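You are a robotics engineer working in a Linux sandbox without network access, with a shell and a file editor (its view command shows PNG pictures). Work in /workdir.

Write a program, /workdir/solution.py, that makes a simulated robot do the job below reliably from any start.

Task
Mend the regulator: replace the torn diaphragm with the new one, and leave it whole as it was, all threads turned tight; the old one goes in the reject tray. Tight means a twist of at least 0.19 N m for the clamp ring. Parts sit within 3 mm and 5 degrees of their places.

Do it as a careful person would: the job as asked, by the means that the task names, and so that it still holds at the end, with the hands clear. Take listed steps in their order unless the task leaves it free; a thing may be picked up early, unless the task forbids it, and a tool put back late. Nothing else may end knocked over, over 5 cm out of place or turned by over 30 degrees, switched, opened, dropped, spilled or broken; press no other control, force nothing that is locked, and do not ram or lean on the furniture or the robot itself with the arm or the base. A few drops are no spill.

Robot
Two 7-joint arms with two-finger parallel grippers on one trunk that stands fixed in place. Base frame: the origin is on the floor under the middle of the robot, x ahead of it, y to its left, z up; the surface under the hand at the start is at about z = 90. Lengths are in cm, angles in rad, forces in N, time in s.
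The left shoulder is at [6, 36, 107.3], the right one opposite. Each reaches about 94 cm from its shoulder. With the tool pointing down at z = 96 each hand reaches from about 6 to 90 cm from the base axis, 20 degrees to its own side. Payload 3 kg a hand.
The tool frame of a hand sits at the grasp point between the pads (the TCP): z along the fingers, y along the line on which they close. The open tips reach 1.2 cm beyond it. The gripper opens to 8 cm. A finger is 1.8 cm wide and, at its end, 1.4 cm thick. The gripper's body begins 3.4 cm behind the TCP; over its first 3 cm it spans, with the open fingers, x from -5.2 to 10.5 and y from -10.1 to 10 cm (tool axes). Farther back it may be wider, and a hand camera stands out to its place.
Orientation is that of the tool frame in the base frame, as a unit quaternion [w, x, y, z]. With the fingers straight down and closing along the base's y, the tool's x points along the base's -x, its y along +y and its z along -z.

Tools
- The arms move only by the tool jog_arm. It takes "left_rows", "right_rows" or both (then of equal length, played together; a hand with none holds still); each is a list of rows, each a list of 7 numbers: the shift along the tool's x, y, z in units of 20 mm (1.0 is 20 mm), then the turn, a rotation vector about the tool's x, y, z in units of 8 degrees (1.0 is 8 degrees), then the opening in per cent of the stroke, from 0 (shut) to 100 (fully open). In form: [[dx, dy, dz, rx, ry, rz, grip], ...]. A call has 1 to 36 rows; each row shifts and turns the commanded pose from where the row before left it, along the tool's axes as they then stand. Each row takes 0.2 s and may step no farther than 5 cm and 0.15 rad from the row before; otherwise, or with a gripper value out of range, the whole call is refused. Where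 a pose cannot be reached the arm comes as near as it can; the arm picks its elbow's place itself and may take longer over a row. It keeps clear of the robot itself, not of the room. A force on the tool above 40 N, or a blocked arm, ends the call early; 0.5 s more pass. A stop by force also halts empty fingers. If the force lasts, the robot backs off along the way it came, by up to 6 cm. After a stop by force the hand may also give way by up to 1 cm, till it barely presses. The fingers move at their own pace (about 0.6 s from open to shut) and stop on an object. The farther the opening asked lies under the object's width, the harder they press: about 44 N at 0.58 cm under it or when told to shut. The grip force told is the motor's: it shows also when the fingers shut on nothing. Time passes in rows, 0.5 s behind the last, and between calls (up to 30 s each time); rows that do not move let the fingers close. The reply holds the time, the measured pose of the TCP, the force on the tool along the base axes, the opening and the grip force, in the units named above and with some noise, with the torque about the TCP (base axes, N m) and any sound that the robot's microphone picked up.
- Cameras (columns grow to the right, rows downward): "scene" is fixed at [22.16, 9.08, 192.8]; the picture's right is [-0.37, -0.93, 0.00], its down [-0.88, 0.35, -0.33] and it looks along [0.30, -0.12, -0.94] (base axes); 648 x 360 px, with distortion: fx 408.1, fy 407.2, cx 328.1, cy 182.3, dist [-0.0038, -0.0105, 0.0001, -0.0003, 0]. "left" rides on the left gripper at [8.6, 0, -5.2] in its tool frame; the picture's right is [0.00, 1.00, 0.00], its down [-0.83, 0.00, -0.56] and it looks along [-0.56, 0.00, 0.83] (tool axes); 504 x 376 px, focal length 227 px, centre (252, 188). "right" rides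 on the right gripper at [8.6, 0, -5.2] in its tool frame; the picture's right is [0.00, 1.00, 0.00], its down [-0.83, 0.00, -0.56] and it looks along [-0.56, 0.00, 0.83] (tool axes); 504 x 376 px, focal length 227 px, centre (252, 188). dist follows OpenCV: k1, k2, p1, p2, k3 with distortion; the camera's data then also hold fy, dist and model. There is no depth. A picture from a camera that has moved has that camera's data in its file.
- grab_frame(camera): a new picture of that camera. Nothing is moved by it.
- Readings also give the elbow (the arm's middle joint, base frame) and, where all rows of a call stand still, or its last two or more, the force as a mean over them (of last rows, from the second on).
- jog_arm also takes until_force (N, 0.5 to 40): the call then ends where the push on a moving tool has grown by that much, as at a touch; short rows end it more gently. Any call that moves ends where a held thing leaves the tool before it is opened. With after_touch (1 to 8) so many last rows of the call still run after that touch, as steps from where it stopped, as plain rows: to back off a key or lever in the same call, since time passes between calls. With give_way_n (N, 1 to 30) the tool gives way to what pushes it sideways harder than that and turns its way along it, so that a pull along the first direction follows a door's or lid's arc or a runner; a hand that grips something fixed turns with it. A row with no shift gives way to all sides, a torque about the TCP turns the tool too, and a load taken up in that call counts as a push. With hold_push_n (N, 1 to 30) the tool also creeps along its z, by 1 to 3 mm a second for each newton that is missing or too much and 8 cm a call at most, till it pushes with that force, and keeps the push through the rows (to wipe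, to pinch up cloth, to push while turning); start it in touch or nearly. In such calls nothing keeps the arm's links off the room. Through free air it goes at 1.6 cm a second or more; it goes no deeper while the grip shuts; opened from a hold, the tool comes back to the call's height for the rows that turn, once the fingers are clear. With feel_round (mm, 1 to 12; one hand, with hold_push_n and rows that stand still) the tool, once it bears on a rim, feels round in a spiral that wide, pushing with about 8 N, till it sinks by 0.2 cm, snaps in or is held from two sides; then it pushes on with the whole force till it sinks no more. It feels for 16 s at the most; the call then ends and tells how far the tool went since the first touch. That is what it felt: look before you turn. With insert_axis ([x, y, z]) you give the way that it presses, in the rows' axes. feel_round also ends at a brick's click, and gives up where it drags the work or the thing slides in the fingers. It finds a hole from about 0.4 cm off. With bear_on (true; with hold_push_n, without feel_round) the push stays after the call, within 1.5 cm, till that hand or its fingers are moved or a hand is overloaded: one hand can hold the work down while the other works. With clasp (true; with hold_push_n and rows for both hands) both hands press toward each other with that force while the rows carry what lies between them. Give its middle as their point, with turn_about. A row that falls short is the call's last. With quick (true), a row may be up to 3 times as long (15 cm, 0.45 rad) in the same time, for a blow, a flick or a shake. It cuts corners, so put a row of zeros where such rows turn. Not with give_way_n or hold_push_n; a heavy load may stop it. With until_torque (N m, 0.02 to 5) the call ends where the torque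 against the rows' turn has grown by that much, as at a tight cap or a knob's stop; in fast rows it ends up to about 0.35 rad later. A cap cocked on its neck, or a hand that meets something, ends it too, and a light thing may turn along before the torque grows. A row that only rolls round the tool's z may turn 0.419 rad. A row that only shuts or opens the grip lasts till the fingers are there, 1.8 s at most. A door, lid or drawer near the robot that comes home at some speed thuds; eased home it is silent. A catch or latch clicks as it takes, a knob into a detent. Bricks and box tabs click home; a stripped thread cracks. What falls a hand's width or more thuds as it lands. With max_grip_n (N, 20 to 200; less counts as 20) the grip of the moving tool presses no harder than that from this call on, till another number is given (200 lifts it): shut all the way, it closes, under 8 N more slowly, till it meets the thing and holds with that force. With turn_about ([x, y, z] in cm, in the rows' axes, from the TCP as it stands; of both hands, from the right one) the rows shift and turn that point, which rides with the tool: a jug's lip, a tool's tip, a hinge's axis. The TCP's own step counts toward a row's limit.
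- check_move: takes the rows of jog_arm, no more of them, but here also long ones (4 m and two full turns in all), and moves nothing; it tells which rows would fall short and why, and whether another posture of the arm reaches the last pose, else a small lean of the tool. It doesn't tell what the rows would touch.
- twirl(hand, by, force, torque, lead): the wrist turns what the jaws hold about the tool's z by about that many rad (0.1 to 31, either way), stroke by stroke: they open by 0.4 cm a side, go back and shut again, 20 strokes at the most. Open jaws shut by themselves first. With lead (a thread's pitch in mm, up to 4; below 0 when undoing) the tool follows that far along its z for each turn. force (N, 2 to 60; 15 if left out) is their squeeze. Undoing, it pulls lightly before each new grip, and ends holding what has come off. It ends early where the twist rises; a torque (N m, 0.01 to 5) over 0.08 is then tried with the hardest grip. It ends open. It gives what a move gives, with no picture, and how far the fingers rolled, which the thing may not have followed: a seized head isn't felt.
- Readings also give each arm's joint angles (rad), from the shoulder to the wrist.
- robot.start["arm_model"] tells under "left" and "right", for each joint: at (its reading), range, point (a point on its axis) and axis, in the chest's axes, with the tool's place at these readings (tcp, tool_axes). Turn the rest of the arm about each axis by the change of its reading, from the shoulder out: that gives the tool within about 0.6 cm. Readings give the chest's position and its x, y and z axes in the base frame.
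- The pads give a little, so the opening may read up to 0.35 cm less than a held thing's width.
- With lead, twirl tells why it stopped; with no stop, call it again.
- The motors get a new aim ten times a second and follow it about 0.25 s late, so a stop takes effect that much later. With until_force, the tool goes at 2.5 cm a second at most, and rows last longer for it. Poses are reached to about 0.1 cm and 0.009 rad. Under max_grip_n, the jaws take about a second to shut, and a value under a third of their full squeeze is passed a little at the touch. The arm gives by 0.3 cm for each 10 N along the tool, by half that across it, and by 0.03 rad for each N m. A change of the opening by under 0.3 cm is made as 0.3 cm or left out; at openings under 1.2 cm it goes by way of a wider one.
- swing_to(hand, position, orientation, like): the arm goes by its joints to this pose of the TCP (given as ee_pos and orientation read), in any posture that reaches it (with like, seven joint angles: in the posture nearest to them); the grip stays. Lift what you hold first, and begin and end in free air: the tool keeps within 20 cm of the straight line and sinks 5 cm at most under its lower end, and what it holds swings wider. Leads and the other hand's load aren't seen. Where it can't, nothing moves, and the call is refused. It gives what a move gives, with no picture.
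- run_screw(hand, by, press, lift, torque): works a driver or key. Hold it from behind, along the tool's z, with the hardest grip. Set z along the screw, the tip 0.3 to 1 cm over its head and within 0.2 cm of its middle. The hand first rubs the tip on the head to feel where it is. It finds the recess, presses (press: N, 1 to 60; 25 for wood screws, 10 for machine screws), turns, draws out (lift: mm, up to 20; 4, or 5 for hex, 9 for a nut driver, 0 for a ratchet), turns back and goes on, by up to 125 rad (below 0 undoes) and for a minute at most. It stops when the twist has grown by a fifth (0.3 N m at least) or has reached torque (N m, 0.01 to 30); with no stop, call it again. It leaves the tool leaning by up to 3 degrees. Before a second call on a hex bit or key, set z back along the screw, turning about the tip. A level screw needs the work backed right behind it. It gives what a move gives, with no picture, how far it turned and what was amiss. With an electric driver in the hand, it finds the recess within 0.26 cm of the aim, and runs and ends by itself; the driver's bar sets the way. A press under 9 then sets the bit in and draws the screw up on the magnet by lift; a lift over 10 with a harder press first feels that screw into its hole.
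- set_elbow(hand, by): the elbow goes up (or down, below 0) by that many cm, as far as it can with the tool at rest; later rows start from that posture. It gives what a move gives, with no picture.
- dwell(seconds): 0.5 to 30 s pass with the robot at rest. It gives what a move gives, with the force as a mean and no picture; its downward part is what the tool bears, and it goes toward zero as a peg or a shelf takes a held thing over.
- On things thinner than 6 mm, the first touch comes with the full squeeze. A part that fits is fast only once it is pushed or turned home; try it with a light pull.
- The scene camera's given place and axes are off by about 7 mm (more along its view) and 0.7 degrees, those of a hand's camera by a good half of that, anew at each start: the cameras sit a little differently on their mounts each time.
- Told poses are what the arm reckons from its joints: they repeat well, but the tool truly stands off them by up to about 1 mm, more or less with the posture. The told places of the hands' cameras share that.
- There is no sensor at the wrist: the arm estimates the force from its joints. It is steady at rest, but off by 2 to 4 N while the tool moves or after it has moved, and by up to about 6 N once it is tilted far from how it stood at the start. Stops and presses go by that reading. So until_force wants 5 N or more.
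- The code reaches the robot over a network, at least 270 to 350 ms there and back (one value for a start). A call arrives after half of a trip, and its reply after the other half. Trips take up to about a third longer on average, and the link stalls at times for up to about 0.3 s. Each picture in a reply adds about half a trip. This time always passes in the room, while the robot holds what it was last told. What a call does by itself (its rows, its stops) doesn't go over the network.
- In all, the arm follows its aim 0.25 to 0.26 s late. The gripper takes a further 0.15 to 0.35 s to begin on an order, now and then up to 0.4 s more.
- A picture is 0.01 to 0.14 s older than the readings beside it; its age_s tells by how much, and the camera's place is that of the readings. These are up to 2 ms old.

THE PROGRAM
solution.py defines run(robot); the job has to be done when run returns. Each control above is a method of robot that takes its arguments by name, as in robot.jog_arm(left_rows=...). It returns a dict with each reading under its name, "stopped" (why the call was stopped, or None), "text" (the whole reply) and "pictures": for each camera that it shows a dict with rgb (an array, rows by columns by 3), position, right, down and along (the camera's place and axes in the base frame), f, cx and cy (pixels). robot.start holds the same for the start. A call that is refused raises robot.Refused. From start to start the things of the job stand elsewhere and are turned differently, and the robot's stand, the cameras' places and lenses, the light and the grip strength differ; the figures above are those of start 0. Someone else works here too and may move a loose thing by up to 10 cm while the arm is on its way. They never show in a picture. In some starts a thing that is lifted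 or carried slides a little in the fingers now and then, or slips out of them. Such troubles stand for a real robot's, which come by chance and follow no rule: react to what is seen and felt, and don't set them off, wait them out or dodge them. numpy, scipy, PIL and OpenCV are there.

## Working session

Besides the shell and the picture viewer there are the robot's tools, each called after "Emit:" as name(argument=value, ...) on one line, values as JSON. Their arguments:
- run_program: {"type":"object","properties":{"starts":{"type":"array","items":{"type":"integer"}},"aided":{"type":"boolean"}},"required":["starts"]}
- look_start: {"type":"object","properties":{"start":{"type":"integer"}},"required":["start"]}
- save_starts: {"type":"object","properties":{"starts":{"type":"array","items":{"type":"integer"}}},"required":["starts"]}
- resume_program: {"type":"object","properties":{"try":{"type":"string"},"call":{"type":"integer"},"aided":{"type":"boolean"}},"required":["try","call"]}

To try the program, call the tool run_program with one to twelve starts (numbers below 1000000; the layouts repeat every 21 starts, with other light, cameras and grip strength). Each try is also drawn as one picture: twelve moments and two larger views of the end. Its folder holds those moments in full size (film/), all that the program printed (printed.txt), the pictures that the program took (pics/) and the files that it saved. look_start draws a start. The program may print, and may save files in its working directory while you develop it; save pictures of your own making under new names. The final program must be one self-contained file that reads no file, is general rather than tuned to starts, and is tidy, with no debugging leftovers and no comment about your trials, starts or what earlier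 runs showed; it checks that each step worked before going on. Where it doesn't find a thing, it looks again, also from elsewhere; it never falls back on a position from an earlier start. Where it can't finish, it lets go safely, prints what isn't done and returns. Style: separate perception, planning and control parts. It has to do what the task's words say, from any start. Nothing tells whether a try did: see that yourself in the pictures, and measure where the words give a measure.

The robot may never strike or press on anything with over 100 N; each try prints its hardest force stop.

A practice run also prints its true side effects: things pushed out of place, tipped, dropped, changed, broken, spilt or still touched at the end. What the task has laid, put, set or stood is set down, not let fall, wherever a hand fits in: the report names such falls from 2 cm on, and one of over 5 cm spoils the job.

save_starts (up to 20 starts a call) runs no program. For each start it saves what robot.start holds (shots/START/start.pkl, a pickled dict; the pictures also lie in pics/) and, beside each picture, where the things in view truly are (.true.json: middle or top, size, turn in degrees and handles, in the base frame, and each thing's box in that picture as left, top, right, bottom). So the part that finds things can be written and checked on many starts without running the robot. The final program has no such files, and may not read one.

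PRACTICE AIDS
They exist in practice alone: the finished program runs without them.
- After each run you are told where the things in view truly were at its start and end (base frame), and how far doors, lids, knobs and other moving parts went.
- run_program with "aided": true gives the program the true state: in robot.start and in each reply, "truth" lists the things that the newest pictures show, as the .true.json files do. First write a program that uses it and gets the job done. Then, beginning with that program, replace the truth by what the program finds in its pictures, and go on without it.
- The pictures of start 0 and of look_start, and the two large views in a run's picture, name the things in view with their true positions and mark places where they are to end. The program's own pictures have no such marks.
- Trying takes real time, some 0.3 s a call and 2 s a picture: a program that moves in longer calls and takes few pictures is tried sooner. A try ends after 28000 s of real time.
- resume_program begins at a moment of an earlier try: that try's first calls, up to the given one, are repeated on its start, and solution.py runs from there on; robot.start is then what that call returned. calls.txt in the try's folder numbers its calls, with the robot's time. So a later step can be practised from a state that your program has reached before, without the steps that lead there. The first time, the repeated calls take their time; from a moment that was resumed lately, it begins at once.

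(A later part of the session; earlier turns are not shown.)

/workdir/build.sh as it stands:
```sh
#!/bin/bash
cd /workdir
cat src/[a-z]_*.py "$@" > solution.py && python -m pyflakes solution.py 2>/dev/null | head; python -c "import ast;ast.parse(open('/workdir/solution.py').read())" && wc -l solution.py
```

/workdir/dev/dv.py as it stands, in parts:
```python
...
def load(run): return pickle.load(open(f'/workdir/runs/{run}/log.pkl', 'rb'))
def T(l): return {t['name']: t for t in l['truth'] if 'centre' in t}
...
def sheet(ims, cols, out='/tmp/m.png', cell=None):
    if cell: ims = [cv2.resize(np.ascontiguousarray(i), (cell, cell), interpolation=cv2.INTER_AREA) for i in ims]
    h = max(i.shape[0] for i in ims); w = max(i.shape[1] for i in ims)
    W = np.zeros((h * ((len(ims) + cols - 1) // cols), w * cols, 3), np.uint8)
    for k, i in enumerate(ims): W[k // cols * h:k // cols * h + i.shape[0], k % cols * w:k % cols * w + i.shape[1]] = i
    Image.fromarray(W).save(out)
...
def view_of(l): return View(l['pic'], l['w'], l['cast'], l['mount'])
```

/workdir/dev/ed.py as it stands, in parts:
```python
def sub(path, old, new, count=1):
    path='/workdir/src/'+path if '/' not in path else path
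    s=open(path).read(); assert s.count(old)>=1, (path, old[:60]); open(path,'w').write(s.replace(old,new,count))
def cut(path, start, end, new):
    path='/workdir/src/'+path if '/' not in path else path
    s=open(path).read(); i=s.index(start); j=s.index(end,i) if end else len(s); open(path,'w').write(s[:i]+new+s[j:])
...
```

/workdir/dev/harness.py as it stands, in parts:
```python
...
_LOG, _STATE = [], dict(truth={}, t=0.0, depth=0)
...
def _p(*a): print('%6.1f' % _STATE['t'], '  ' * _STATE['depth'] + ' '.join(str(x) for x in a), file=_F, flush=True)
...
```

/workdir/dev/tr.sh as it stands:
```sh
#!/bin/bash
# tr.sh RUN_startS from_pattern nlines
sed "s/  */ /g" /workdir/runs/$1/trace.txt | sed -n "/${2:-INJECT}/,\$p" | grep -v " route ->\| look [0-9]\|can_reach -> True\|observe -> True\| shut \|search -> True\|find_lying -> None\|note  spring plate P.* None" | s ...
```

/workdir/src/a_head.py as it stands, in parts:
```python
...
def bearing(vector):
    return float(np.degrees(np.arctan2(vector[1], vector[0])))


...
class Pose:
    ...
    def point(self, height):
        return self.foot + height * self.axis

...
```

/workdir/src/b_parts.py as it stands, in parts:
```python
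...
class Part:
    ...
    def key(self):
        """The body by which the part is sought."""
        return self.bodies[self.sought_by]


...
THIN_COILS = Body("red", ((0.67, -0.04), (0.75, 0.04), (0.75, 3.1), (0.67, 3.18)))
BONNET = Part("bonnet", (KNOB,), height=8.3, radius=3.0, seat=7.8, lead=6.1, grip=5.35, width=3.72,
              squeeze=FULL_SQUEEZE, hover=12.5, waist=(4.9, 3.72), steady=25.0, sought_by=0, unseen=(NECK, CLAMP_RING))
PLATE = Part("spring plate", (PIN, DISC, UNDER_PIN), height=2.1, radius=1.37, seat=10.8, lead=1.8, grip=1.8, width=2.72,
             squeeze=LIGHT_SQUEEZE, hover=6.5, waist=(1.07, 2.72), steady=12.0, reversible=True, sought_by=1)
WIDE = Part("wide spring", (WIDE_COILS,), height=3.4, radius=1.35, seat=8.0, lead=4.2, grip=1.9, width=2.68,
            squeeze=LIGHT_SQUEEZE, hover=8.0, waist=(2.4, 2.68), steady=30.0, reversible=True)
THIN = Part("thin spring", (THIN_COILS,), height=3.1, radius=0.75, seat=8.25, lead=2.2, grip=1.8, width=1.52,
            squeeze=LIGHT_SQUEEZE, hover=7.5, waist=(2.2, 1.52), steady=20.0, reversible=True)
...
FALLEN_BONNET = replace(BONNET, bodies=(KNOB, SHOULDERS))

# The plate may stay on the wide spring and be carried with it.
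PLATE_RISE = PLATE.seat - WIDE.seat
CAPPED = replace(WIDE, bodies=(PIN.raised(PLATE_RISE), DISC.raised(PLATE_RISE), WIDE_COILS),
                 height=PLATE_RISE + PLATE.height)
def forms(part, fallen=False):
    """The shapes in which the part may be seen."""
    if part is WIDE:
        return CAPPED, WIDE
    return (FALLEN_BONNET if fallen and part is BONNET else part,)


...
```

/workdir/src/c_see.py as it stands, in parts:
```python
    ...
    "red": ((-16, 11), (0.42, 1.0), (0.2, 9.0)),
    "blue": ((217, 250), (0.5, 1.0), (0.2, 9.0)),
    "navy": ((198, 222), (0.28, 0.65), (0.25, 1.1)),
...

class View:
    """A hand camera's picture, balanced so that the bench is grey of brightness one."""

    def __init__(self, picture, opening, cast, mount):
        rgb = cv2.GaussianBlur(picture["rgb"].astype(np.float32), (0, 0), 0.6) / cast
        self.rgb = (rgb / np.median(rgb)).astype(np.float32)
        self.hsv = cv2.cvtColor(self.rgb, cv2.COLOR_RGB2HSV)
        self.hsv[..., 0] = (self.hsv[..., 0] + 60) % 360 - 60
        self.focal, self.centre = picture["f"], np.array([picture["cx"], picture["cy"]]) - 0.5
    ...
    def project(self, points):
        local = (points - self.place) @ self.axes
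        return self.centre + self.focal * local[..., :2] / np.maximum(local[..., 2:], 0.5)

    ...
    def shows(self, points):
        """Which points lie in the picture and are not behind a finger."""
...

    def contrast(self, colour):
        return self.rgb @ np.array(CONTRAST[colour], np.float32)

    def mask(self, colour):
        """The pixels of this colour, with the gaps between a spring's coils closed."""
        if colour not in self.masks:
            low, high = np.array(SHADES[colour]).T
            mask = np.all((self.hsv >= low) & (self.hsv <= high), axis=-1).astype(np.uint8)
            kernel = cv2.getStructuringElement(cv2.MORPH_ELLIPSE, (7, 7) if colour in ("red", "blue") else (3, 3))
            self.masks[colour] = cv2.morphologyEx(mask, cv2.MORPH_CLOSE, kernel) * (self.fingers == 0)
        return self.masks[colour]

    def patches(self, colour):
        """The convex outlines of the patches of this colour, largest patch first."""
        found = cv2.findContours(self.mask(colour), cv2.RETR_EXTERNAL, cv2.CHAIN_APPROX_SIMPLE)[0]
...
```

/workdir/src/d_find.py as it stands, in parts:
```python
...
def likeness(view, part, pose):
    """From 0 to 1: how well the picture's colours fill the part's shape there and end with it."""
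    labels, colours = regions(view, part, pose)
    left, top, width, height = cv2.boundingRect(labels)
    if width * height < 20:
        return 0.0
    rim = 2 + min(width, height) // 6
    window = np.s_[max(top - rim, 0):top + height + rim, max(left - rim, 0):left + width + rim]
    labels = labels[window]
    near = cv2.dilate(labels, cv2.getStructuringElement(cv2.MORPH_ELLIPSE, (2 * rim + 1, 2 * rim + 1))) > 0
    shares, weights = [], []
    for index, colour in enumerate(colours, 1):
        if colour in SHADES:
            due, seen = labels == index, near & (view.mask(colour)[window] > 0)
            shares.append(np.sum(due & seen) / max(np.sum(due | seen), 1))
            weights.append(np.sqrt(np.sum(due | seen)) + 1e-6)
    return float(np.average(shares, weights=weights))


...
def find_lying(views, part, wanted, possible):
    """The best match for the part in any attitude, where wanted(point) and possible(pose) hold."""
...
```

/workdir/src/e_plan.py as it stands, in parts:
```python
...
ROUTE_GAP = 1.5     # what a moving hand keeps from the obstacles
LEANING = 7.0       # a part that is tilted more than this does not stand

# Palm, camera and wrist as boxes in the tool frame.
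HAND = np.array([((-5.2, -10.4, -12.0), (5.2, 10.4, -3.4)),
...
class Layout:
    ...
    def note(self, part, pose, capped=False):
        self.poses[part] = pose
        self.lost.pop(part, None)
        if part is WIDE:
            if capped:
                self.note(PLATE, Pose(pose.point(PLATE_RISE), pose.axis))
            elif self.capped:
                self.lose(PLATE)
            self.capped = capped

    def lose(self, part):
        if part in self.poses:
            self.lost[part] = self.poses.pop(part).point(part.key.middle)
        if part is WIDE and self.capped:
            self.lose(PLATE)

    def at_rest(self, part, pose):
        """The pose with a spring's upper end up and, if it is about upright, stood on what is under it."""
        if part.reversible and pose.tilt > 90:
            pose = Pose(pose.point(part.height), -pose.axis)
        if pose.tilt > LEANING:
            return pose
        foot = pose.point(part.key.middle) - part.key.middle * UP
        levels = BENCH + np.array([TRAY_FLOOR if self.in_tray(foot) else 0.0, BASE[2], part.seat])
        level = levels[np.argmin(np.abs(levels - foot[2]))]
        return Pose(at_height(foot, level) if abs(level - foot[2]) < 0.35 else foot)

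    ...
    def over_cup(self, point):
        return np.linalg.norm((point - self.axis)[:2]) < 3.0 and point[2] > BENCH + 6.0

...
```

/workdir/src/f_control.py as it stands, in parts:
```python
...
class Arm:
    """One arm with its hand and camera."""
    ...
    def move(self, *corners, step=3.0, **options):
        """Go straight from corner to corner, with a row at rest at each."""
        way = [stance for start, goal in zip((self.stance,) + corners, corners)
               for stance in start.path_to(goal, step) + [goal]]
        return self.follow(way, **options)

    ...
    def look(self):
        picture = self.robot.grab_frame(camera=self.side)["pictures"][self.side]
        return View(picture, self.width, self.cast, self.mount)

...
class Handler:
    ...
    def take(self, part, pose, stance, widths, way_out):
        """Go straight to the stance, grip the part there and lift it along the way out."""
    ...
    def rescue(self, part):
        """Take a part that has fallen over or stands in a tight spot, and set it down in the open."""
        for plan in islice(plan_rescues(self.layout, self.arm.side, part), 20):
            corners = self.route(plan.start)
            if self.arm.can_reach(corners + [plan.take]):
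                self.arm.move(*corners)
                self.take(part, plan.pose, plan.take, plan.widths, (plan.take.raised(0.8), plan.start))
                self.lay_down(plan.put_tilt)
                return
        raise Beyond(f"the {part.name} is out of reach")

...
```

```bash
cd /workdir; cat runs/029_start54/printed.txt; dev/tr.sh 029_start54 INJECT 150 170
```

```text
Trying again: injected drop.
Trying again: injected drop.
The regulator is mended.
 375.0 INJECT ('bonnet', 'out', 'fly', 0.75)
 381.6 recover 
 381.6 note bonnet P([58.91 -39.02 98.47] t0 b90) True
 384.5 search bonnet
 397.1 find_lying -> Sight(bonnet P([58.75 -38.75 90.05] t9 b-59) L0.68 true [59.4, -39.7] z90.0 t0)
 411.9 find_lying -> Sight(bonnet P([59.37 -39.79 89.98] t0 b31) L0.68 true [59.4, -39.7] z90.0 t0)
 411.9 note bonnet P([59.4 -39.77 90.] t0 b0) False
 411.9 plan_carry -> Carry(r7.0 t0 0->0 [58.99 -39.03 90.])
 414.1 observe bonnet 0 0
 417.6 note bonnet P([59.39 -39.78 90.] t0 b0) False
 417.6 bring right wide 
 417.6 plan_carry -> Carry(r6.0 t0 30->20 [50.99 -25.03 90.])
 419.7 observe wide 30 0
 424.2 note wide P([59.99 -3.02 98.] t0 b0) True
 424.2 note plate P([59.99 -3.02 100.8] t0 b0)
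 424.2 take wide P([59.99 -3.02 98.] t0 b0) S([59.99 -3.02 99.9] az30 t0) [2.68 2.68] [S([59.99 -3.02 104.1] az30 t0)]
 434.3 put [50.99 -25.03 90.] 20 0
 439.7 find_in_hand -> Sight(wide+ P([-0.08 0.02 1.87] t179 b6) L0.87 true [50.9, -25.0] z92.5 t0)
 445.7 note wide P([50.99 -25.03 90.] t0 b0) True
 445.7 note plate P([50.99 -25.03 92.8] t0 b0)
 449.2 observe wide 20 0
 451.4 note wide P([50.99 -25.04 90.] t0 b0) True
 451.4 note plate P([50.99 -25.04 92.8] t0 b0)
 451.4 bring right thin 
 451.4 plan_carry -> Carry(r5.1 t0 30->10 [50.99 -45.03 90.])
 453.8 observe thin 30 0
 457.4 note thin P([59.99 -3.02 98.25] t0 b0) False
 457.4 take thin P([59.99 -3.02 98.25] t0 b0) S([59.99 -3.02 100.05] az30 t0) [1.52 1.52] [S([59.99 -3.02 102.25] az30 t0)]
 466.8 put [50.99 -45.03 90.] 10 0
 474.0 find_in_hand -> Sight(thin P([-0.05 -0. 1.82] t180 b22) L0.96 true [51.0, -45.0] z92.5 t0)
 480.0 note thin P([50.99 -45.03 90.] t0 b0) True
 483.0 observe thin 10 0
 485.1 note thin P([51. -45.04 90.] t0 b0) False
 485.1 bring right torn 
 485.1 plan_carry -> Carry(r4.0 t0 30->50 [50.99 -17.03 90.])
 487.2 observe torn 30 0
 492.0 note torn P([59.98 -2.99 97.6] t0 b0) False
 492.0 take torn P([59.98 -2.99 97.6] t0 b0) S([59.98 -2.99 99.65] az30 t0) [0.76 0.76] [S([59.98 -2.99 101.85] az30 t0)]
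 500.9 put [50.99 -17.03 90.] 50 0
 505.2 find_in_hand -> Sight(torn P([-0.07 0.02 2.01] t180 b30) L0.85 true [50.9, -17.0] z92.5 t0)
 511.3 note torn P([50.99 -17.03 90.] t0 b0) True
 514.1 observe torn 50 0
 516.2 note torn P([50.97 -17.02 90.] t0 b0) False
 516.2 bring right new 
 516.2 plan_carry -> Carry(r2.6 t0 40->30 [59.99 -3.03 97.6])
 518.1 observe new 40 0
 520.5 note new P([59.08 -19.97 90.] t0 b0) False
 520.5 take new P([59.08 -19.97 90.] t0 b0) S([59.08 -19.97 92.05] az40 t0) [0.76 0.76] [S([59.08 -19.97 94.05] az40 t0)]
 528.9 put [59.99 -3.03 97.6] 30 0
 533.1 find_in_hand -> Sight(new P([-0.04 0.02 1.99] t180 b-150) L0.67 true [59.9, -3.0] z100.8 t1)
 539.7 note new P([59.99 -3.03 97.6] t0 b0) True
 542.8 observe new 30 0
 544.8 note new P([59.97 -2.97 97.6] t0 b0) False
 544.8 bring right thin 
 544.8 plan_carry -> Carry(r3.8 t0 10->30 [59.97 -2.97 98.25])
 546.8 observe thin 10 0
 551.7 note thin P([51.03 -45.05 90.] t0 b0) False
 551.7 take thin P([51.03 -45.05 90.] t0 b0) S([51.03 -45.05 91.8] az10 t0) [1.52 1.52] [S([51.03 -45.05 93.8] az10 t0)]
 560.5 put [59.97 -2.97 98.25] 30 0
 567.0 find_in_hand -> Sight(thin P([-0.06 0.02 1.83] t179 b10) L0.89 true [59.8, -2.9] z101.5 t0)
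 573.6 note thin P([59.97 -2.97 98.25] t0 b0) True
 576.5 observe thin 30 0
 578.5 note thin P([59.98 -2.91 98.25] t0 b0) False
 578.5 bring right wide 
 578.5 plan_carry -> Carry(r3.9 t0 20->30 [59.97 -2.97 98.])
 580.5 observe wide 20 0
 584.2 note wide P([50.94 -25.05 90.] t0 b0) True
 584.2 note plate P([50.94 -25.05 92.8] t0 b0)
 584.2 take wide P([50.94 -25.05 90.] t0 b0) S([50.94 -25.05 91.9] az20 t0) [2.68 2.68] [S([50.94 -25.05 93.9] az20 t0)]
 593.6 INJECT ('wide', 'in', ('axis', 0, 0.9), 20, 0, 14.2)
 604.3 recover 
 604.3 note wide P([59.91 -2.13 108.3] t0 b21) True
 604.3 note plate P([59.91 -2.13 111.1] t0 b21)
 607.3 search wide
 620.8 find_lying -> Sight(wide+ P([62.48 15.56 91.04] t96 b93) L0.53 true [62.2, 17.0] z89.7 t90)
 620.8 find_lying -> Sight(wide P([62.55 15.54 90.86] t90 b95) L0.77 true [62.2, 17.0] z89.7 t90)
 635.6 find_lying -> Sight(wide+ P([62.42 15.34 91.4] t89 b96) L0.62 true [62.2, 17.0] z89.7 t90)
 635.6 find_lying -> Sight(wide P([62.39 15.33 91.46] t91 b95) L0.86 true [62.2, 17.0] z89.7 t90)
 635.6 note wide P([62.1 18.72 91.41] t89 b-85) False
 635.6 search plate
 651.0 find_lying -> Sight(spring plate P([50.05 9.86 89.91] t38 b131) L0.77 true [49.6, 10.3] z89.2 t29)
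 665.5 find_lying -> Sight(spring plate P([49.99 9.89 90.16] t30 b133) L0.97 true [49.6, 10.3] z89.2 t29)
 665.5 note plate P([49.99 9.89 90.16] t30 b133) False
 665.5 bring right thin 
 665.5 plan_carry -> Carry(r4.0 t0 30->30 [59.97 -2.97 98.25])
 668.2 observe thin 30 0
 672.3 note thin P([59.94 -3.07 98.25] t0 b0) False
 672.3 plan_carry -> None
 672.3 rescue wide
 672.3 plan_rescues Resc(r-3.3 S([62.21 17.02 91.83] az5 t5) w3.4 put5)
 677.5 take wide P([62.39 15.33 91.46] t91 b95) S([62.21 17.02 91.83] az5 t5) [0.80 3.43] [S([62.21 17.02 92.63] az5 t5) S([61.78 16.98 96.81] az5 t5)]
 686.8 lay_down 5
 701.2 note wide P([49.63 -29.79 91.43] t91 b150) False
 704.3 search wide
 719.8 find_lying -> Sight(wide+ P([46.82 -28. 91.31] t89 b-31) L0.62 true [48.2, -28.8] z89.6 t90)
 719.8 find_lying -> Sight(wide P([49.68 -29.71 91.44] t92 b149) L0.88 true [48.2, -28.8] z89.6 t90)
 734.8 find_lying -> Sight(wide+ P([46.8 -27.99 91.35] t89 b-31) L0.65 true [48.2, -28.8] z89.6 t90)
 734.8 find_lying -> Sight(wide P([46.77 -27.98 91.35] t88 b-31) L0.92 true [48.2, -28.8] z89.6 t90)
 734.8 note wide P([46.77 -27.98 91.35] t88 b-31) False
 734.8 bring right thin 
 734.8 plan_carry -> Carry(r4.0 t0 30->30 [59.97 -2.97 98.25])
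 737.7 observe thin 30 0
 741.5 note thin P([59.97 -3.06 98.25] t0 b0) False
 741.5 plan_carry -> None
 741.5 rescue wide
 741.5 plan_rescues Resc(r-0.2 S([47.49 -28.4 91.75] az-31 t25) w2.7 put-56)
 747.6 take wide P([49.69 -29.71 91.48] t92 b149) S([47.49 -28.4 91.75] az-31 t25) [2.68 2.68] [S([47.49 -28.4 92.55] az-31 t25) S([45.67 -27.33 96.28] az-31 t25)]
 757.3 lay_down -56
 767.5 note wide P([52.06 -29.09 90.25] t11 b-123) False
 770.6 search wide
 786.3 find_lying -> Sight(wide+ P([51.62 -29.27 93.49] t147 b65) L0.61 true [51.8, -28.9] z90.0 t180)
 786.3 find_lying -> Sight(wide P([51.81 -28.93 93.48] t179 b-109) L0.94 true [51.8, -28.9] z90.0 t180)
 801.5 find_lying -> Sight(wide+ P([50.79 -28.06 92.61] t115 b-41) L0.56 true [51.8, -28.9] z90.0 t180)
 801.5 find_lying -> Sight(wide P([51.81 -28.91 93.52] t179 b-111) L0.95 true [51.8, -28.9] z90.0 t180)
 801.5 note wide P([51.8 -28.93 90.] t0 b0) False
 801.5 bring right thin 
 801.5 plan_carry -> Carry(r4.0 t0 30->30 [59.97 -2.97 98.25])
 804.6 observe thin 30 0
 808.4 note thin P([59.96 -3.06 98.25] t0 b0) False
 808.4 plan_carry -> Carry(r3.8 t0 -10->30 [59.97 -2.97 98.])
 810.7 observe wide -10 0
 814.5 note wide P([51.84 -28.91 90.] t0 b0) False
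 814.5 take wide P([51.84 -28.91 90.] t0 b0) S([51.84 -28.91 91.9] az-10 t0) [2.68 2.68] [S([51.84 -28.91 93.9] az-10 t0)]
 823.6 put [59.97 -2.97 98.] 30 0
 829.0 find_in_hand -> Sight(wide P([0.01 0.02 1.99] t180 b-140) L0.66 true [59.7, -2.9] z103.2 t180)
 837.8 note wide P([59.97 -2.97 98.] t0 b0) False
 840.9 observe wide 30 0
 842.9 note wide P([59.84 -2.96 98.] t0 b0) False
 842.9 bring right plate 
 842.9 plan_carry -> None
 842.9 rescue plate
 842.9 plan_rescues Resc(r-0.5 S([49.57 10.33 91.76] az-47 t-15) w2.7 put-46)
 849.2 take plate P([49.99 9.89 90.16] t30 b133) S([49.57 10.33 91.76] az-47 t-15) [2.72 2.72] [S([49.57 10.33 92.56] az-47 t-15) S([50.46 9.39 96.59] az-47 t-15)]
 858.5 lay_down -46
 870.1 note plate P([51.99 -29.17 89.96] t1 b76) False
 873.1 search plate
 888.8 find_lying -> Sight(spring plate P([52.09 -29.4 90.14] t22 b179) L0.95 true [51.7, -29.3] z90.0 t0)
 903.6 find_lying -> Sight(spring plate P([51.54 -29.52 90.2] t13 b48) L0.93 true [51.7, -29.3] z90.0 t0)
 903.6 note plate P([51.54 -29.52 90.2] t13 b48) False
 903.6 bring right wide 
 903.6 plan_carry -> Carry(r4.0 t0 30->30 [59.97 -2.97 98.])
 906.3 observe wide 30 0
 910.2 note wide P([59.84 -2.98 98.] t0 b0) False
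 910.2 bring right plate 
 910.2 plan_carry -> None
 910.2 rescue plate
 910.2 plan_rescues Resc(r0.4 S([51.91 -29.11 91.89] az48 t-35) w2.7 put-22)
 915.6 take plate P([51.54 -29.52 90.2] t13 b48) S([51.91 -29.11 91.89] az48 t-35) [2.72 2.72] [S([51.91 -29.11 92.69] az48 t-35) S([53.84 -26.99 95.98] az48 t-35)]
 925.5 lay_down -22
 935.1 note plate P([51.93 -28.95 90.2] t1 b-53) False
```

```bash
cd /workdir; sed "s/  */ /g" runs/029_start54/trace.txt | awk '$1>935' | grep -v "route ->\|look [0-9]\|can_reach\|observe\|bring right\|search" | sed 's/ spring//g; s/\[ /[/g; s/ \]/]/g' | cut -c1-130 | grep -v "note wide\|note thin\|Carry(r4.0" | head -80;  grep -n "undo\|tighten\|screw" runs/029_start54/trace.txt
```

```text
 935.1 note plate P([51.93 -28.95 90.2] t1 b-53) False
 951.7 find_lying -> Sight(spring plate P([52.01 -29.24 90.1] t8 b15) L0.95 true [52.2, -29.1] z90.0 t0)
 966.4 find_lying -> Sight(spring plate P([52.07 -29.37 90.18] t12 b71) L0.94 true [52.2, -29.1] z90.0 t0)
 966.4 note plate P([52.07 -29.37 90.18] t12 b71) False
 972.7 plan_carry -> None
 972.7 rescue plate
 972.7 plan_rescues Resc(r0.5 S([52.17 -29.07 91.95] az71 t-5) w2.7 put6)
 978.3 take plate P([52.07 -29.37 90.18] t12 b71) S([52.17 -29.07 91.95] az71 t-5) [2.72 2.72] [S([52.17 -29.07 92.75] az71 t-5) S
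 984.4 shut 2.69
 987.8 lay_down 6
 996.8 STOP stopped in row 17 (right hand): the force on the tool changed by as much as was asked; the commanded [52.09, -29.14, 9
 996.8 note plate P([52.19 -29.15 90.23] t1 b-21) False
1013.4 find_lying -> Sight(spring plate P([52.3 -29.32 90.13] t9 b45) L0.95 true [52.4, -29.2] z90.0 t0)
1028.4 find_lying -> Sight(spring plate P([52.3 -29.35 90.18] t11 b68) L0.94 true [52.4, -29.2] z90.0 t0)
1028.4 note plate P([52.3 -29.35 90.18] t11 b68) False
1035.0 plan_carry -> None
1035.0 rescue plate
1035.0 plan_rescues Resc(r0.5 S([52.44 -29.01 91.94] az68 t-15) w2.7 put-4)
1040.5 take plate P([52.3 -29.35 90.18] t11 b68) S([52.44 -29.01 91.94] az68 t-15) [2.72 2.72] [S([52.44 -29.01 92.74] az68 t-15) 
1047.1 shut 2.69
1050.5 lay_down -4
1059.6 STOP stopped in row 16 (right hand): the force on the tool changed by as much as was asked; the commanded [52.03, -29.01, 9
1059.6 note plate P([51.97 -28.98 90.21] t0 b-71) False
1076.2 find_lying -> Sight(spring plate P([52.04 -29.16 90.1] t8 b17) L0.95 true [52.2, -29.1] z90.0 t0)
1090.8 find_lying -> Sight(spring plate P([52.08 -29.28 90.16] t11 b64) L0.94 true [52.2, -29.1] z90.0 t0)
1090.8 note plate P([52.08 -29.28 90.16] t11 b64) False
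1097.2 plan_carry -> None
1097.2 rescue plate
1097.2 plan_rescues Resc(r0.5 S([52.24 -28.94 91.92] az64 t-15) w2.7 put-4)
1102.8 take plate P([52.08 -29.28 90.16] t11 b64) S([52.24 -28.94 91.92] az64 t-15) [2.72 2.72] [S([52.24 -28.94 92.72] az64 t-15)
1109.3 shut 2.69
1112.7 lay_down -4
1122.1 STOP stopped in row 17 (right hand): the force on the tool changed by as much as was asked; the commanded [52.03, -28.99, 9
1122.1 note plate P([52.03 -28.98 90.15] t0 b-145) False
1138.7 find_lying -> Sight(spring plate P([52.04 -29.23 90.16] t9 b31) L0.96 true [52.2, -29.1] z90.0 t0)
1153.5 find_lying -> Sight(spring plate P([52.07 -29.21 90.13] t11 b43) L0.94 true [52.2, -29.1] z90.0 t0)
1153.5 note plate P([52.07 -29.21 90.13] t11 b43) False
1159.8 plan_carry -> None
1159.8 rescue plate
1159.8 plan_rescues Resc(r0.5 S([52.39 -28.91 91.87] az43 t-25) w2.7 put-14)
1165.3 take plate P([52.07 -29.21 90.13] t11 b43) S([52.39 -28.91 91.87] az43 t-25) [2.72 2.72] [S([52.39 -28.91 92.67] az43 t-25)
1171.4 shut 2.7
1174.9 lay_down -14
1183.9 note plate P([51.95 -29.04 90.11] t0 b-99) False
1200.6 find_lying -> Sight(spring plate P([52.09 -29.37 90.17] t11 b79) L0.94 true [52.1, -29.1] z90.0 t0)
1215.2 find_lying -> Sight(spring plate P([52.06 -29.32 90.17] t12 b77) L0.94 true [52.1, -29.1] z90.0 t0)
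1215.2 note plate P([52.06 -29.32 90.17] t12 b77) False
1221.7 plan_carry -> None
1221.7 rescue plate
1221.7 plan_rescues Resc(r0.5 S([52.12 -29.08 91.94] az77 t5) w2.7 put16)
1227.4 take plate P([52.06 -29.32 90.17] t12 b77) S([52.12 -29.08 91.94] az77 t5) [2.72 2.72] [S([52.12 -29.08 92.74] az77 t5) S([
1233.7 shut 2.69
1237.1 lay_down 16
1246.4 note plate P([52.14 -29.06 90.18] t1 b-28) False
1263.3 find_lying -> Sight(spring plate P([52.17 -29.19 90.06] t9 b10) L0.95 true [52.3, -29.1] z90.0 t0)
1277.9 find_lying -> Sight(spring plate P([52.41 -28.92 92.19] t168 b-116) L0.93 true [52.3, -29.1] z90.0 t0)
1277.9 note plate P([52.21 -29.32 90.14] t12 b64) False
1284.2 plan_carry -> None
1284.2 rescue plate
1284.2 plan_rescues Resc(r0.4 S([52.39 -28.96 91.89] az64 t-15) w2.7 put-2)
1289.8 take plate P([52.21 -29.32 90.14] t12 b64) S([52.39 -28.96 91.89] az64 t-15) [2.72 2.72] [S([52.39 -28.96 92.69] az64 t-15)
1296.3 shut 2.69
1299.8 lay_down -2
1308.7 STOP stopped in row 17 (right hand): the force on the tool changed by as much as was asked; the commanded [52.0, -29.03, 91
1308.7 note plate P([52.02 -29.03 90.12] t1 b171) False
1325.3 find_lying -> Sight(spring plate P([52.07 -29.14 90.1] t9 b12) L0.96 true [52.3, -29.1] z90.0 t0)
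1340.1 find_lying -> Sight(spring plate P([52.14 -29.27 90.18] t12 b63) L0.94 true [52.3, -29.1] z90.0 t0)
1340.1 note plate P([52.14 -29.27 90.18] t12 b63) False
1346.7 plan_carry -> None
1346.7 rescue plate
1346.7 plan_rescues Resc(r0.4 S([52.31 -28.92 91.94] az63 t-15) w2.7 put-4)
1352.3 take plate P([52.14 -29.27 90.18] t12 b63) S([52.31 -28.92 91.94] az63 t-15) [2.72 2.72] [S([52.31 -28.92 92.74] az63 t-15)
1358.8 shut 2.7
1362.3 lay_down -4
1371.5 STOP stopped in row 17 (right hand): the force on the tool changed by as much as was asked; the commanded [52.01, -29.04, 9
1371.5 note plate P([51.94 -29.01 90.21] t1 b-17) False
1387.9 find_lying -> Sight(spring plate P([52.02 -29.19 90.1] t9 b22) L0.95 true [52.2, -29.1] z90.0 t0)
1402.7 find_lying -> Sight(spring plate P([52.03 -29.24 90.14] t10 b47) L0.94 true [52.2, -29.1] z90.0 t0)
1402.7 note plate P([52.03 -29.24 90.14] t10 b47) False
1409.1 plan_carry -> None
22:  36.7 undo 
29:  63.4   unscrew 
1940:2684.9 tighten 
1941:2696.2   screw_down 
```

```bash
cd /workdir; cat dev/dv.py; cat dev/ed.py; dev/tr.sh 029_start55 INJECT 30 170
```

```text
import sys, pickle, glob, numpy as np, cv2, types
from PIL import Image
np.set_printoptions(precision=2, suppress=True, linewidth=200)
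src = ''.join(open(f).read() for f in sorted(glob.glob('/workdir/src/[a-z]_*.py')))
S = types.ModuleType('S'); sys.modules['S'] = S; exec(compile(src, 'S', 'exec'), S.__dict__)
globals().update({k: v for k, v in S.__dict__.items() if not k.startswith('__')})
NAMES = {'regulator bonnet': BONNET, 'spring plate': PLATE, 'wide spring': WIDE, 'thin spring': THIN, 'torn diaphragm': TORN, 'new diaphragm': NEW}
def load(run): return pickle.load(open(f'/workdir/runs/{run}/log.pkl', 'rb'))
def T(l): return {t['name']: t for t in l['truth'] if 'centre' in t}
def tpose(t): return Pose(np.array([*t['centre'][:2], t['foot_top_z'][0]], float))
def cast_of(pic):
    c = np.median(pic['rgb'].reshape(-1, 3), axis=0); return (c / c.mean()).astype(np.float32)
def overlay(view, items, size=60, scale=4, centre=None):
    img = np.clip(view.rgb * 110, 0, 255).astype(np.uint8)
    part, pose = items[0]
    c = np.round(view.project(pose.point(np.mean([h for b in part.bodies for r, h in b.circles]))) if centre is None else centre).astype(int)
    pad = cv2.copyMakeBorder(img, 400, 400, 400, 400, cv2.BORDER_CONSTANT)
    c = np.clip(c, -200, 700)
    crop = cv2.resize(pad[c[1] + 400 - size:c[1] + 400 + size, c[0] + 400 - size:c[0] + 400 + size], None, fx=scale, fy=scale, interpolation=cv2.INTER_CUBIC)
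    for part, pose in items:
        for body, pts, px, n in outlines(view, part, pose):
            for u in px: cv2.circle(crop, tuple(np.round((u - c + size + 0.5) * scale - 0.5).astype(int)), 1, (0, 255, 0), -1)
    return crop[::-1, ::-1]
def sheet(ims, cols, out='/tmp/m.png', cell=None):
    if cell: ims = [cv2.resize(np.ascontiguousarray(i), (cell, cell), interpolation=cv2.INTER_AREA) for i in ims]
    h = max(i.shape[0] for i in ims); w = max(i.shape[1] for i in ims)
    W = np.zeros((h * ((len(ims) + cols - 1) // cols), w * cols, 3), np.uint8)
    for k, i in enumerate(ims): W[k // cols * h:k // cols * h + i.shape[0], k % cols * w:k % cols * w + i.shape[1]] = i
    Image.fromarray(W).save(out)
RUNS = ['021_start%d' % i for i in (1, 2, 3, 7, 8, 10, 11, 14)]
_C = {}
def calibrated(run):
    L = load(run); out = {}
    for side, tag in (('right', 'cal'), ('left', 'side')):
        ls = [l for l in L if l['tag'] == tag]
        if tag == 'side': ls = ls[1:5]
        cast = cast_of(L[0]['pic'] if side == 'right' else ls[0]['pic'])
        views = [View(l['pic'], l['w'], cast, np.zeros(6)) for l in ls]
        foot = tpose(T(L[0])['regulator bonnet']).foot
        def arrange(v):
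            for view in views:
                view.remount(v[2:8]); yield view, BONNET, Pose(foot + [v[0], v[1], 0])
        v, sup = fit_outlines(arrange, [1, 1, .4, .4, 1, .5, .5, .5], (25, 12, 6, 3, 2, 1.5))
        out[side] = (cast, v[2:], v[:2])
    for l in L: l['view'] = View(l['pic'], l['w'], *out[l['side']][:2]); l['axis_err'] = out[l['side']][2]
    return L
def view_of(l): return View(l['pic'], l['w'], l['cast'], l['mount'])
def sub(path, old, new, count=1):
    path='/workdir/src/'+path if '/' not in path else path
    s=open(path).read(); assert s.count(old)>=1, (path, old[:60]); open(path,'w').write(s.replace(old,new,count))
def cut(path, start, end, new):
    path='/workdir/src/'+path if '/' not in path else path
    s=open(path).read(); i=s.index(start); j=s.index(end,i) if end else len(s); open(path,'w').write(s[:i]+new+s[j:])
A,B,C,D,E,F,G='a_head.py b_parts.py c_see.py d_find.py e_plan.py f_control.py g_job.py'.split()
 433.1 INJECT ('thin', 'out', ('axis', -7, 22), 60, 20, 7)
 443.4 recover 
 443.4 note thin P([63.24 19.68 101.34] t20 b-119) True
 446.4 search thin
 522.5 search -> False
 526.6 search thin
 589.6 search -> False
 593.7 search thin
 670.5 search -> False
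 674.7 search thin
 736.2 search -> False
 740.3 !! bring Unfinished the thin is nowhere to be seen
```

```bash
cd /workdir/dev; cat > t20.py <<'E'
from dv import *
L=load('029_start44')
for i,l in enumerate(L):
    if 755<l['t']<900:
        t=T(l).get('thin spring')
        print(i,l['t'],l['side'],t and (t['centre'],t['tilt'],t['foot_top_z']))
E
python t20.py; grep -n "^\s*4[0-9][0-9]\b" ../runs/029_start44/calls.txt | awk '$0 ~ /(79[0-9]|80[0-9]|81[0-4])\.[0-9]/' | cut -c1-200 | head -30; head -5 ../runs/029_start44/calls.txt | cut -c1-200
```

```text
66 765.3 right ([48.1, -22.1, 90.8], 90, [90.0, 91.5])
67 769.6 right ([48.1, -22.1, 90.8], 90, [90.0, 91.5])
68 773.8 right ([48.1, -22.1, 90.8], 90, [90.0, 91.5])
69 779.9 right ([48.1, -22.1, 90.8], 90, [90.0, 91.5])
70 784.1 right ([48.1, -22.1, 90.8], 90, [90.0, 91.5])
71 788.4 right ([48.1, -22.1, 90.8], 90, [90.0, 91.5])
72 795.6 right None
73 820.7 right None
74 844.0 right None
75 867.5 right None
76 891.3 right None
403:403 791.8 s jog_arm
404:404 795.6 s jog_arm
405:405 795.9 s grab_frame
406:406 797.8 s check_move
407:407 802.8 s jog_arm
408:408 804.3 s jog_arm
409:409 807.5 s jog_arm
410:410 809.7 s jog_arm
411:411 811.1 s jog_arm
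412:412 814.2 s jog_arm
1 1.9 s jog_arm
2 2.2 s grab_frame
3 4.2 s jog_arm
4 4.5 s grab_frame
5 7.3 s jog_arm
```

```bash
cd /workdir/dev; cat > t21.py <<'E'
from dv import *
L=load('029_start55')
ims=[]
for i,l in enumerate(L):
    t=T(l).get('thin spring')
    if l['t']>443 and t and len(ims)<8:
        v=view_of(l); p=np.array(t['centre'],float); px=v.project(p)
        if not v.shows(p[None]).all(): continue
        print(i,l['t'],l['side'],t['centre'],t['tilt'],px, np.linalg.norm(p-v.place))
        img=l['pic']['rgb']; c=px.astype(int)
        pad=cv2.copyMakeBorder(img,100,100,100,100,cv2.BORDER_CONSTANT)
        ims.append(cv2.resize(pad[c[1]+100-45:c[1]+100+45,c[0]+100-45:c[0]+100+45],None,fx=3,fy=3,interpolation=cv2.INTER_CUBIC))
        w=v.hsv[c[1]-3:c[1]+4,c[0]-3:c[0]+4].reshape(-1,3); print('  spring',np.percentile(w,[10,50,90],axis=0).T.ravel())
        m=v.mask('red')>0; print('  all red',np.percentile(v.hsv[m],[10,50,90],axis=0).T.ravel())
sheet(ims,4)
E
python t21.py
```

```text
33 451.9 right [65.1, 22.6, 91.2] 90 [321.07  97.12] 32.720584816637405
  spring [-0.6   1.1   1.87  0.6   0.69  0.78  0.9   1.05  1.21]
  all red [-0.45  0.36  1.3   0.61  0.67  0.79  0.74  1.27  1.48]
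34 456.1 right [65.1, 22.6, 91.2] 90 [261.28 111.65] 32.48365812388466
  spring [-0.22  0.99  2.22  0.59  0.69  0.79  0.8   0.92  1.08]
  all red [-1.44 -0.43  1.2   0.54  0.6   0.78  0.71  1.16  1.35]
35 460.3 right [65.1, 22.6, 91.2] 90 [197.78 107.08] 32.925054432896836
  spring [0.12 1.16 2.3  0.61 0.7  0.81 0.63 0.82 1.01]
  all red [-2.77 -1.67  1.21  0.47  0.52  0.75  0.64  1.13  1.35]
36 464.7 right [65.1, 22.6, 91.2] 90 [261.31 200.81] 37.06489549084368
  spring [0.06 0.79 1.5  0.64 0.7  0.77 0.8  0.95 1.07]
  all red [-1.15 -0.16  1.27  0.56  0.63  0.78  0.68  1.13  1.32]
37 468.3 right [65.1, 22.6, 91.2] 90 [342.87 234.58] 45.33909175520619
  spring [-0.49  0.52  1.83  0.6   0.66  0.77  0.68  0.86  1.1 ]
  all red [-1.31 -0.19  1.43  0.54  0.61  0.77  0.69  1.12  1.42]
38 472.1 right [65.1, 22.6, 91.2] 90 [443.59 238.23] 55.454686250333936
  spring [0.05 1.27 2.18 0.63 0.72 0.8  0.71 0.93 1.15]
  all red [-1.45  0.02  1.34  0.54  0.63  0.75  0.72  1.1   1.59]
46 508.0 right [65.1, 22.6, 91.2] 90 [246.36 130.88] 34.1735708246919
  spring [-1.04  1.11  2.17  0.57  0.67  0.77  0.55  0.74  1.05]
  all red [-3.52 -1.99  1.41  0.43  0.49  0.76  0.59  1.12  1.43]
47 511.6 right [65.1, 22.6, 91.2] 90 [277.61 247.37] 44.95067785033485
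  spring [-0.57  0.59  1.4   0.58  0.66  0.74  0.6   0.86  1.1 ]
  all red [-3.56 -0.89  1.46  0.43  0.54  0.73  0.65  0.98  1.53]
```

View /tmp/m.png

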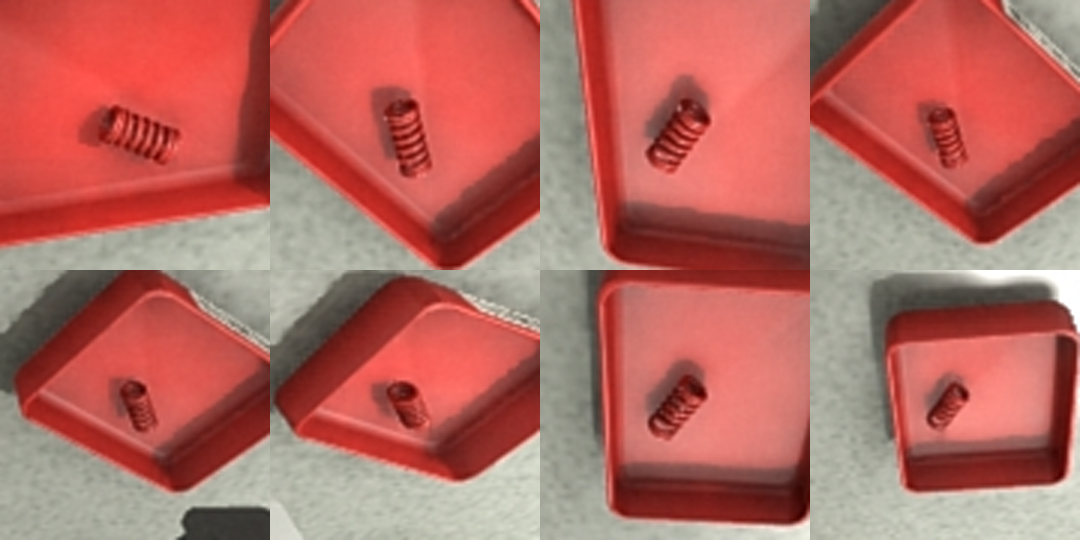

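```bash
cd /workdir/dev; cat > t22.py <<'E'
from dv import *
L=load('029_start55')
def ell(n): return cv2.getStructuringElement(cv2.MORPH_ELLIPSE,(n,n))
def ribs(v):
    r=v.rgb[...,0]
    gaps=cv2.morphologyEx(r,cv2.MORPH_BLACKHAT,ell(5))
    m=((gaps>0.07)&(v.mask('red')>0)).astype(np.uint8)
    m2=cv2.morphologyEx(cv2.morphologyEx(m,cv2.MORPH_CLOSE,ell(7)),cv2.MORPH_OPEN,ell(5))
    return gaps,m,m2
ims=[]
for i,l in enumerate(L):
    t=T(l).get('thin spring')
    if l['t']>443 and t and len(ims)<24:
        v=view_of(l); p=np.array(t['centre'],float); px=v.project(p)
        if not v.shows(p[None]).all() or i in (34,37,38,47): continue
        g,m,m2=ribs(v); c=px.astype(int)
        print(i,l['side'],np.linalg.norm(p-v.place))
        for img in (l['pic']['rgb'], np.dstack([np.clip(g*700,0,255)]*3).astype(np.uint8), np.dstack([m*255,m2*255,m2*255])):
            pad=cv2.copyMakeBorder(img,100,100,100,100,cv2.BORDER_CONSTANT)
            ims.append(cv2.resize(pad[c[1]+100-45:c[1]+100+45,c[0]+100-45:c[0]+100+45],None,fx=2,fy=2,interpolation=cv2.INTER_NEAREST))
sheet(ims,6)
E
python t22.py
```

```text
33 right 32.720584816637405
35 right 32.925054432896836
36 right 37.06489549084368
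46 right 34.1735708246919
48 right 56.83961213379655
50 right 82.20633007567817
51 left 32.0068576050751
52 left 33.00687969717399
```

View /tmp/m.png

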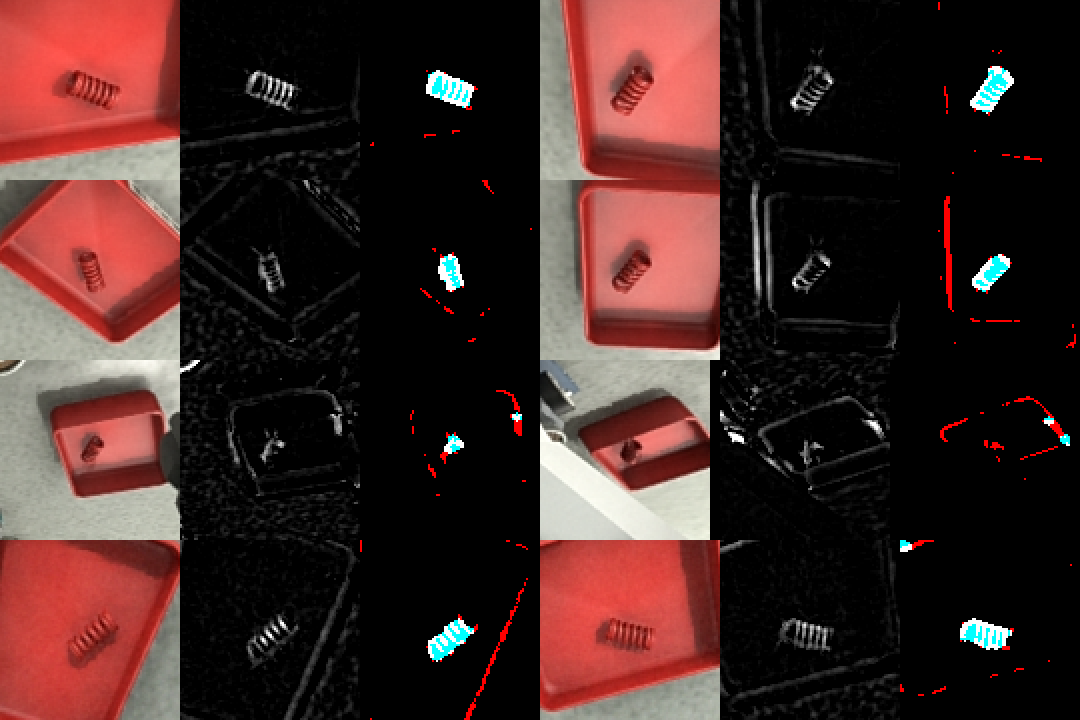

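```bash
cd /workdir/dev; cp -r ../src /tmp/src_029; cat > e30.py <<'E'
from ed import *
sub(B, '''# The plate may stay on the wide spring''', '''# In or next to the red tray, only its coils tell the thin spring from what is behind it.
RIBBED = replace(THIN, bodies=(replace(THIN_COILS, colour="ribbed"),))

# The plate may stay on the wide spring''')
sub(B, '''    if part is WIDE:
        return CAPPED, WIDE
    return (FALLEN_BONNET if fallen and part is BONNET else part,)
''', '''    if part is WIDE:
        return CAPPED, WIDE
    return {BONNET: (FALLEN_BONNET,), THIN: (THIN, RIBBED)}.get(part, (part,)) if fallen else (part,)
''')
sub(C, '''    "blue": ((217''', '''    "ribbed": ((-16, 11), (0.42, 1.0), (0.2, 9.0)),
    "blue": ((217''')
sub(C, '''    def contrast(self, colour):
''', '''    def contrast(self, colour):
        if colour == "ribbed":
            return cv2.GaussianBlur(self.mask(colour).astype(np.float32), (0, 0), 1.0)
''')
cut(C, '''            mask = np.all((self.hsv >= low)''', '''        return self.masks[colour]''', '''            mask = np.all((self.hsv >= low) & (self.hsv <= high), axis=-1).astype(np.uint8)
            mask = cv2.morphologyEx(mask, cv2.MORPH_CLOSE, disc(7 if colour in ("red", "ribbed", "blue") else 3))
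            if colour == "ribbed":
                mask &= cv2.morphologyEx(self.rgb[..., 0], cv2.MORPH_BLACKHAT, disc(5)) > 0.07
                mask = cv2.morphologyEx(cv2.morphologyEx(mask, cv2.MORPH_CLOSE, disc(9)), cv2.MORPH_OPEN, disc(5))
            self.masks[colour] = mask * (self.fingers == 0)
''')
sub(C, '''class View:''', '''def disc(size):
    return cv2.getStructuringElement(cv2.MORPH_ELLIPSE, (size, size))


class View:''')
sub(D, 'cv2.getStructuringElement(cv2.MORPH_ELLIPSE, (2 * rim + 1, 2 * rim + 1))', 'disc(2 * rim + 1)')
sub(E, '''        if pose.tilt > LEANING:
            return pose
''', '''        if pose.tilt > (PLATE_LEANING if part is PLATE and not self.over_cup(pose.foot) else LEANING):
            return pose
''')
sub(E, '''LEANING = 7.0       # a part that is tilted more than this does not stand
''', '''LEANING = 7.0       # a part that is tilted more than this does not stand
PLATE_LEANING = 20.0    # on the bench the plate either stands on its pin or rests on its rim, far past this
''')
sub(F, '''                self.arm.move(*corners)
                self.take(''', '''                self.arm.move(*corners)
                self.layout.lose(part)
                self.take(''')
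E
python e30.py; cat > t23.py <<'E'
from dv import *
L=load('029_start55')
for idx in ((33,34,35),(36,37,38),(51,52,53)):
    views=[view_of(L[i]) for i in idx]
    for form in forms(THIN,True):
        s=find_lying(views,form,lambda p:np.linalg.norm(p[:2]-[65,22])<14,lambda p:True)
        print(idx,form.key.colour,s and (s.pose.point(1.55),s.pose.tilt,bearing(s.pose.axis),s.likeness))
L=load('029_start44')
for idx in ((66,67,68),(69,70,71)):
    views=[view_of(L[i]) for i in idx]
    for form in forms(THIN,True):
        s=find_lying(views,form,lambda p:np.linalg.norm(p[:2]-[48,-22])<14,lambda p:True)
        print(idx,form.key.colour,s and (s.pose.point(1.55),s.pose.tilt,bearing(s.pose.axis),s.likeness))
E
python t23.py
```

```text
(33, 34, 35) red None
(33, 34, 35) ribbed (array([65.19, 22.71, 90.94]), 101.77513072800545, 57.210016579731935, 0.8589493355481728)
(36, 37, 38) red None
(36, 37, 38) ribbed (array([65.4 , 22.92, 90.68]), 73.98686553006208, -124.15364181564898, 0.8376577840112203)
(51, 52, 53) red None
(51, 52, 53) ribbed (array([64.96, 22.12, 91.68]), 42.435046328206916, 70.57185678821763, 0.8607568901686549)
(66, 67, 68) red (array([ 48.22, -22.06,  90.76]), 87.04214707248497, -30.27104797482186, 0.8754813942649693)
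(66, 67, 68) ribbed (array([ 48.36, -22.11,  90.85]), 147.5976965521622, -2.1682670343638333, 0.6720547576394569)
(69, 70, 71) red (array([ 48.18, -22.06,  90.84]), 91.68121630699692, -29.073278655367176, 0.9076095350187197)
(69, 70, 71) ribbed (array([ 48.12, -22.12,  91.04]), 150.5733442197233, 42.98299832371474, 0.7523715934941735)
```

```bash
cd /workdir; cat >> dev/inject.py <<'E'
_shut = Arm.shut
def _sh(self, squeeze):
    import inspect
    resc = any(f.function == 'rescue' for f in inspect.stack())
    def peek(tag):
        if resc:
            self.look(); _p('PEEK', tag, [(n, t['centre'], t['tilt']) for n, t in _STATE['truth'].items() if 'spring' in n or 'diaph' in n])
    peek('before'); _shut(self, squeeze); peek('after')
Arm.shut = _sh
E
cat > dev/scenes.py <<'E'
KEYS = {}
SCENES = {
 44: [('torn', 'out', ('axis', -6, -12), 30, -55, 9), ('thin', 'in', ('axis', -8, -14), -70, -50, 5)],
 54: [('wide', 'in', ('axis', 0, 0.9), 20, 0, 14.2), ('bonnet', 'out', 'fly', 0.75)],
 55: [('thin', 'out', ('axis', -7, 22), 60, 20, 7)],
 56: [('thin', 'out', ('tray', -1, -9.5), 90, -50, 5)],
 57: [('thin', 'out', ('axis', 0.9, 0.9), 20, 0, 13), ('wide', 'in', 'fly', 0.8)],
 58: [('thin', 'out', 'fly', 0.15), ('thin', 'in', 'fly', 0.85)],
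 59: [('wide', 'out', 'fly', 0.25), ('new', 'in', 'fly', 0.8)],
 60: [('thin', 'out', 'fly', 0.3), ('bonnet', 'in', 'fly', 0.7)],
 61: [('bonnet', 'out', 'fly', 0.3), ('torn', 'out', 'fly', 0.3)],
 62: [('thin', 'in', 'fly', 0.75), ('torn', 'tray', 'fly', 0.7)],
}
E
./build.sh dev/harness.py dev/inject.py
```

```text
1803 solution.py
```

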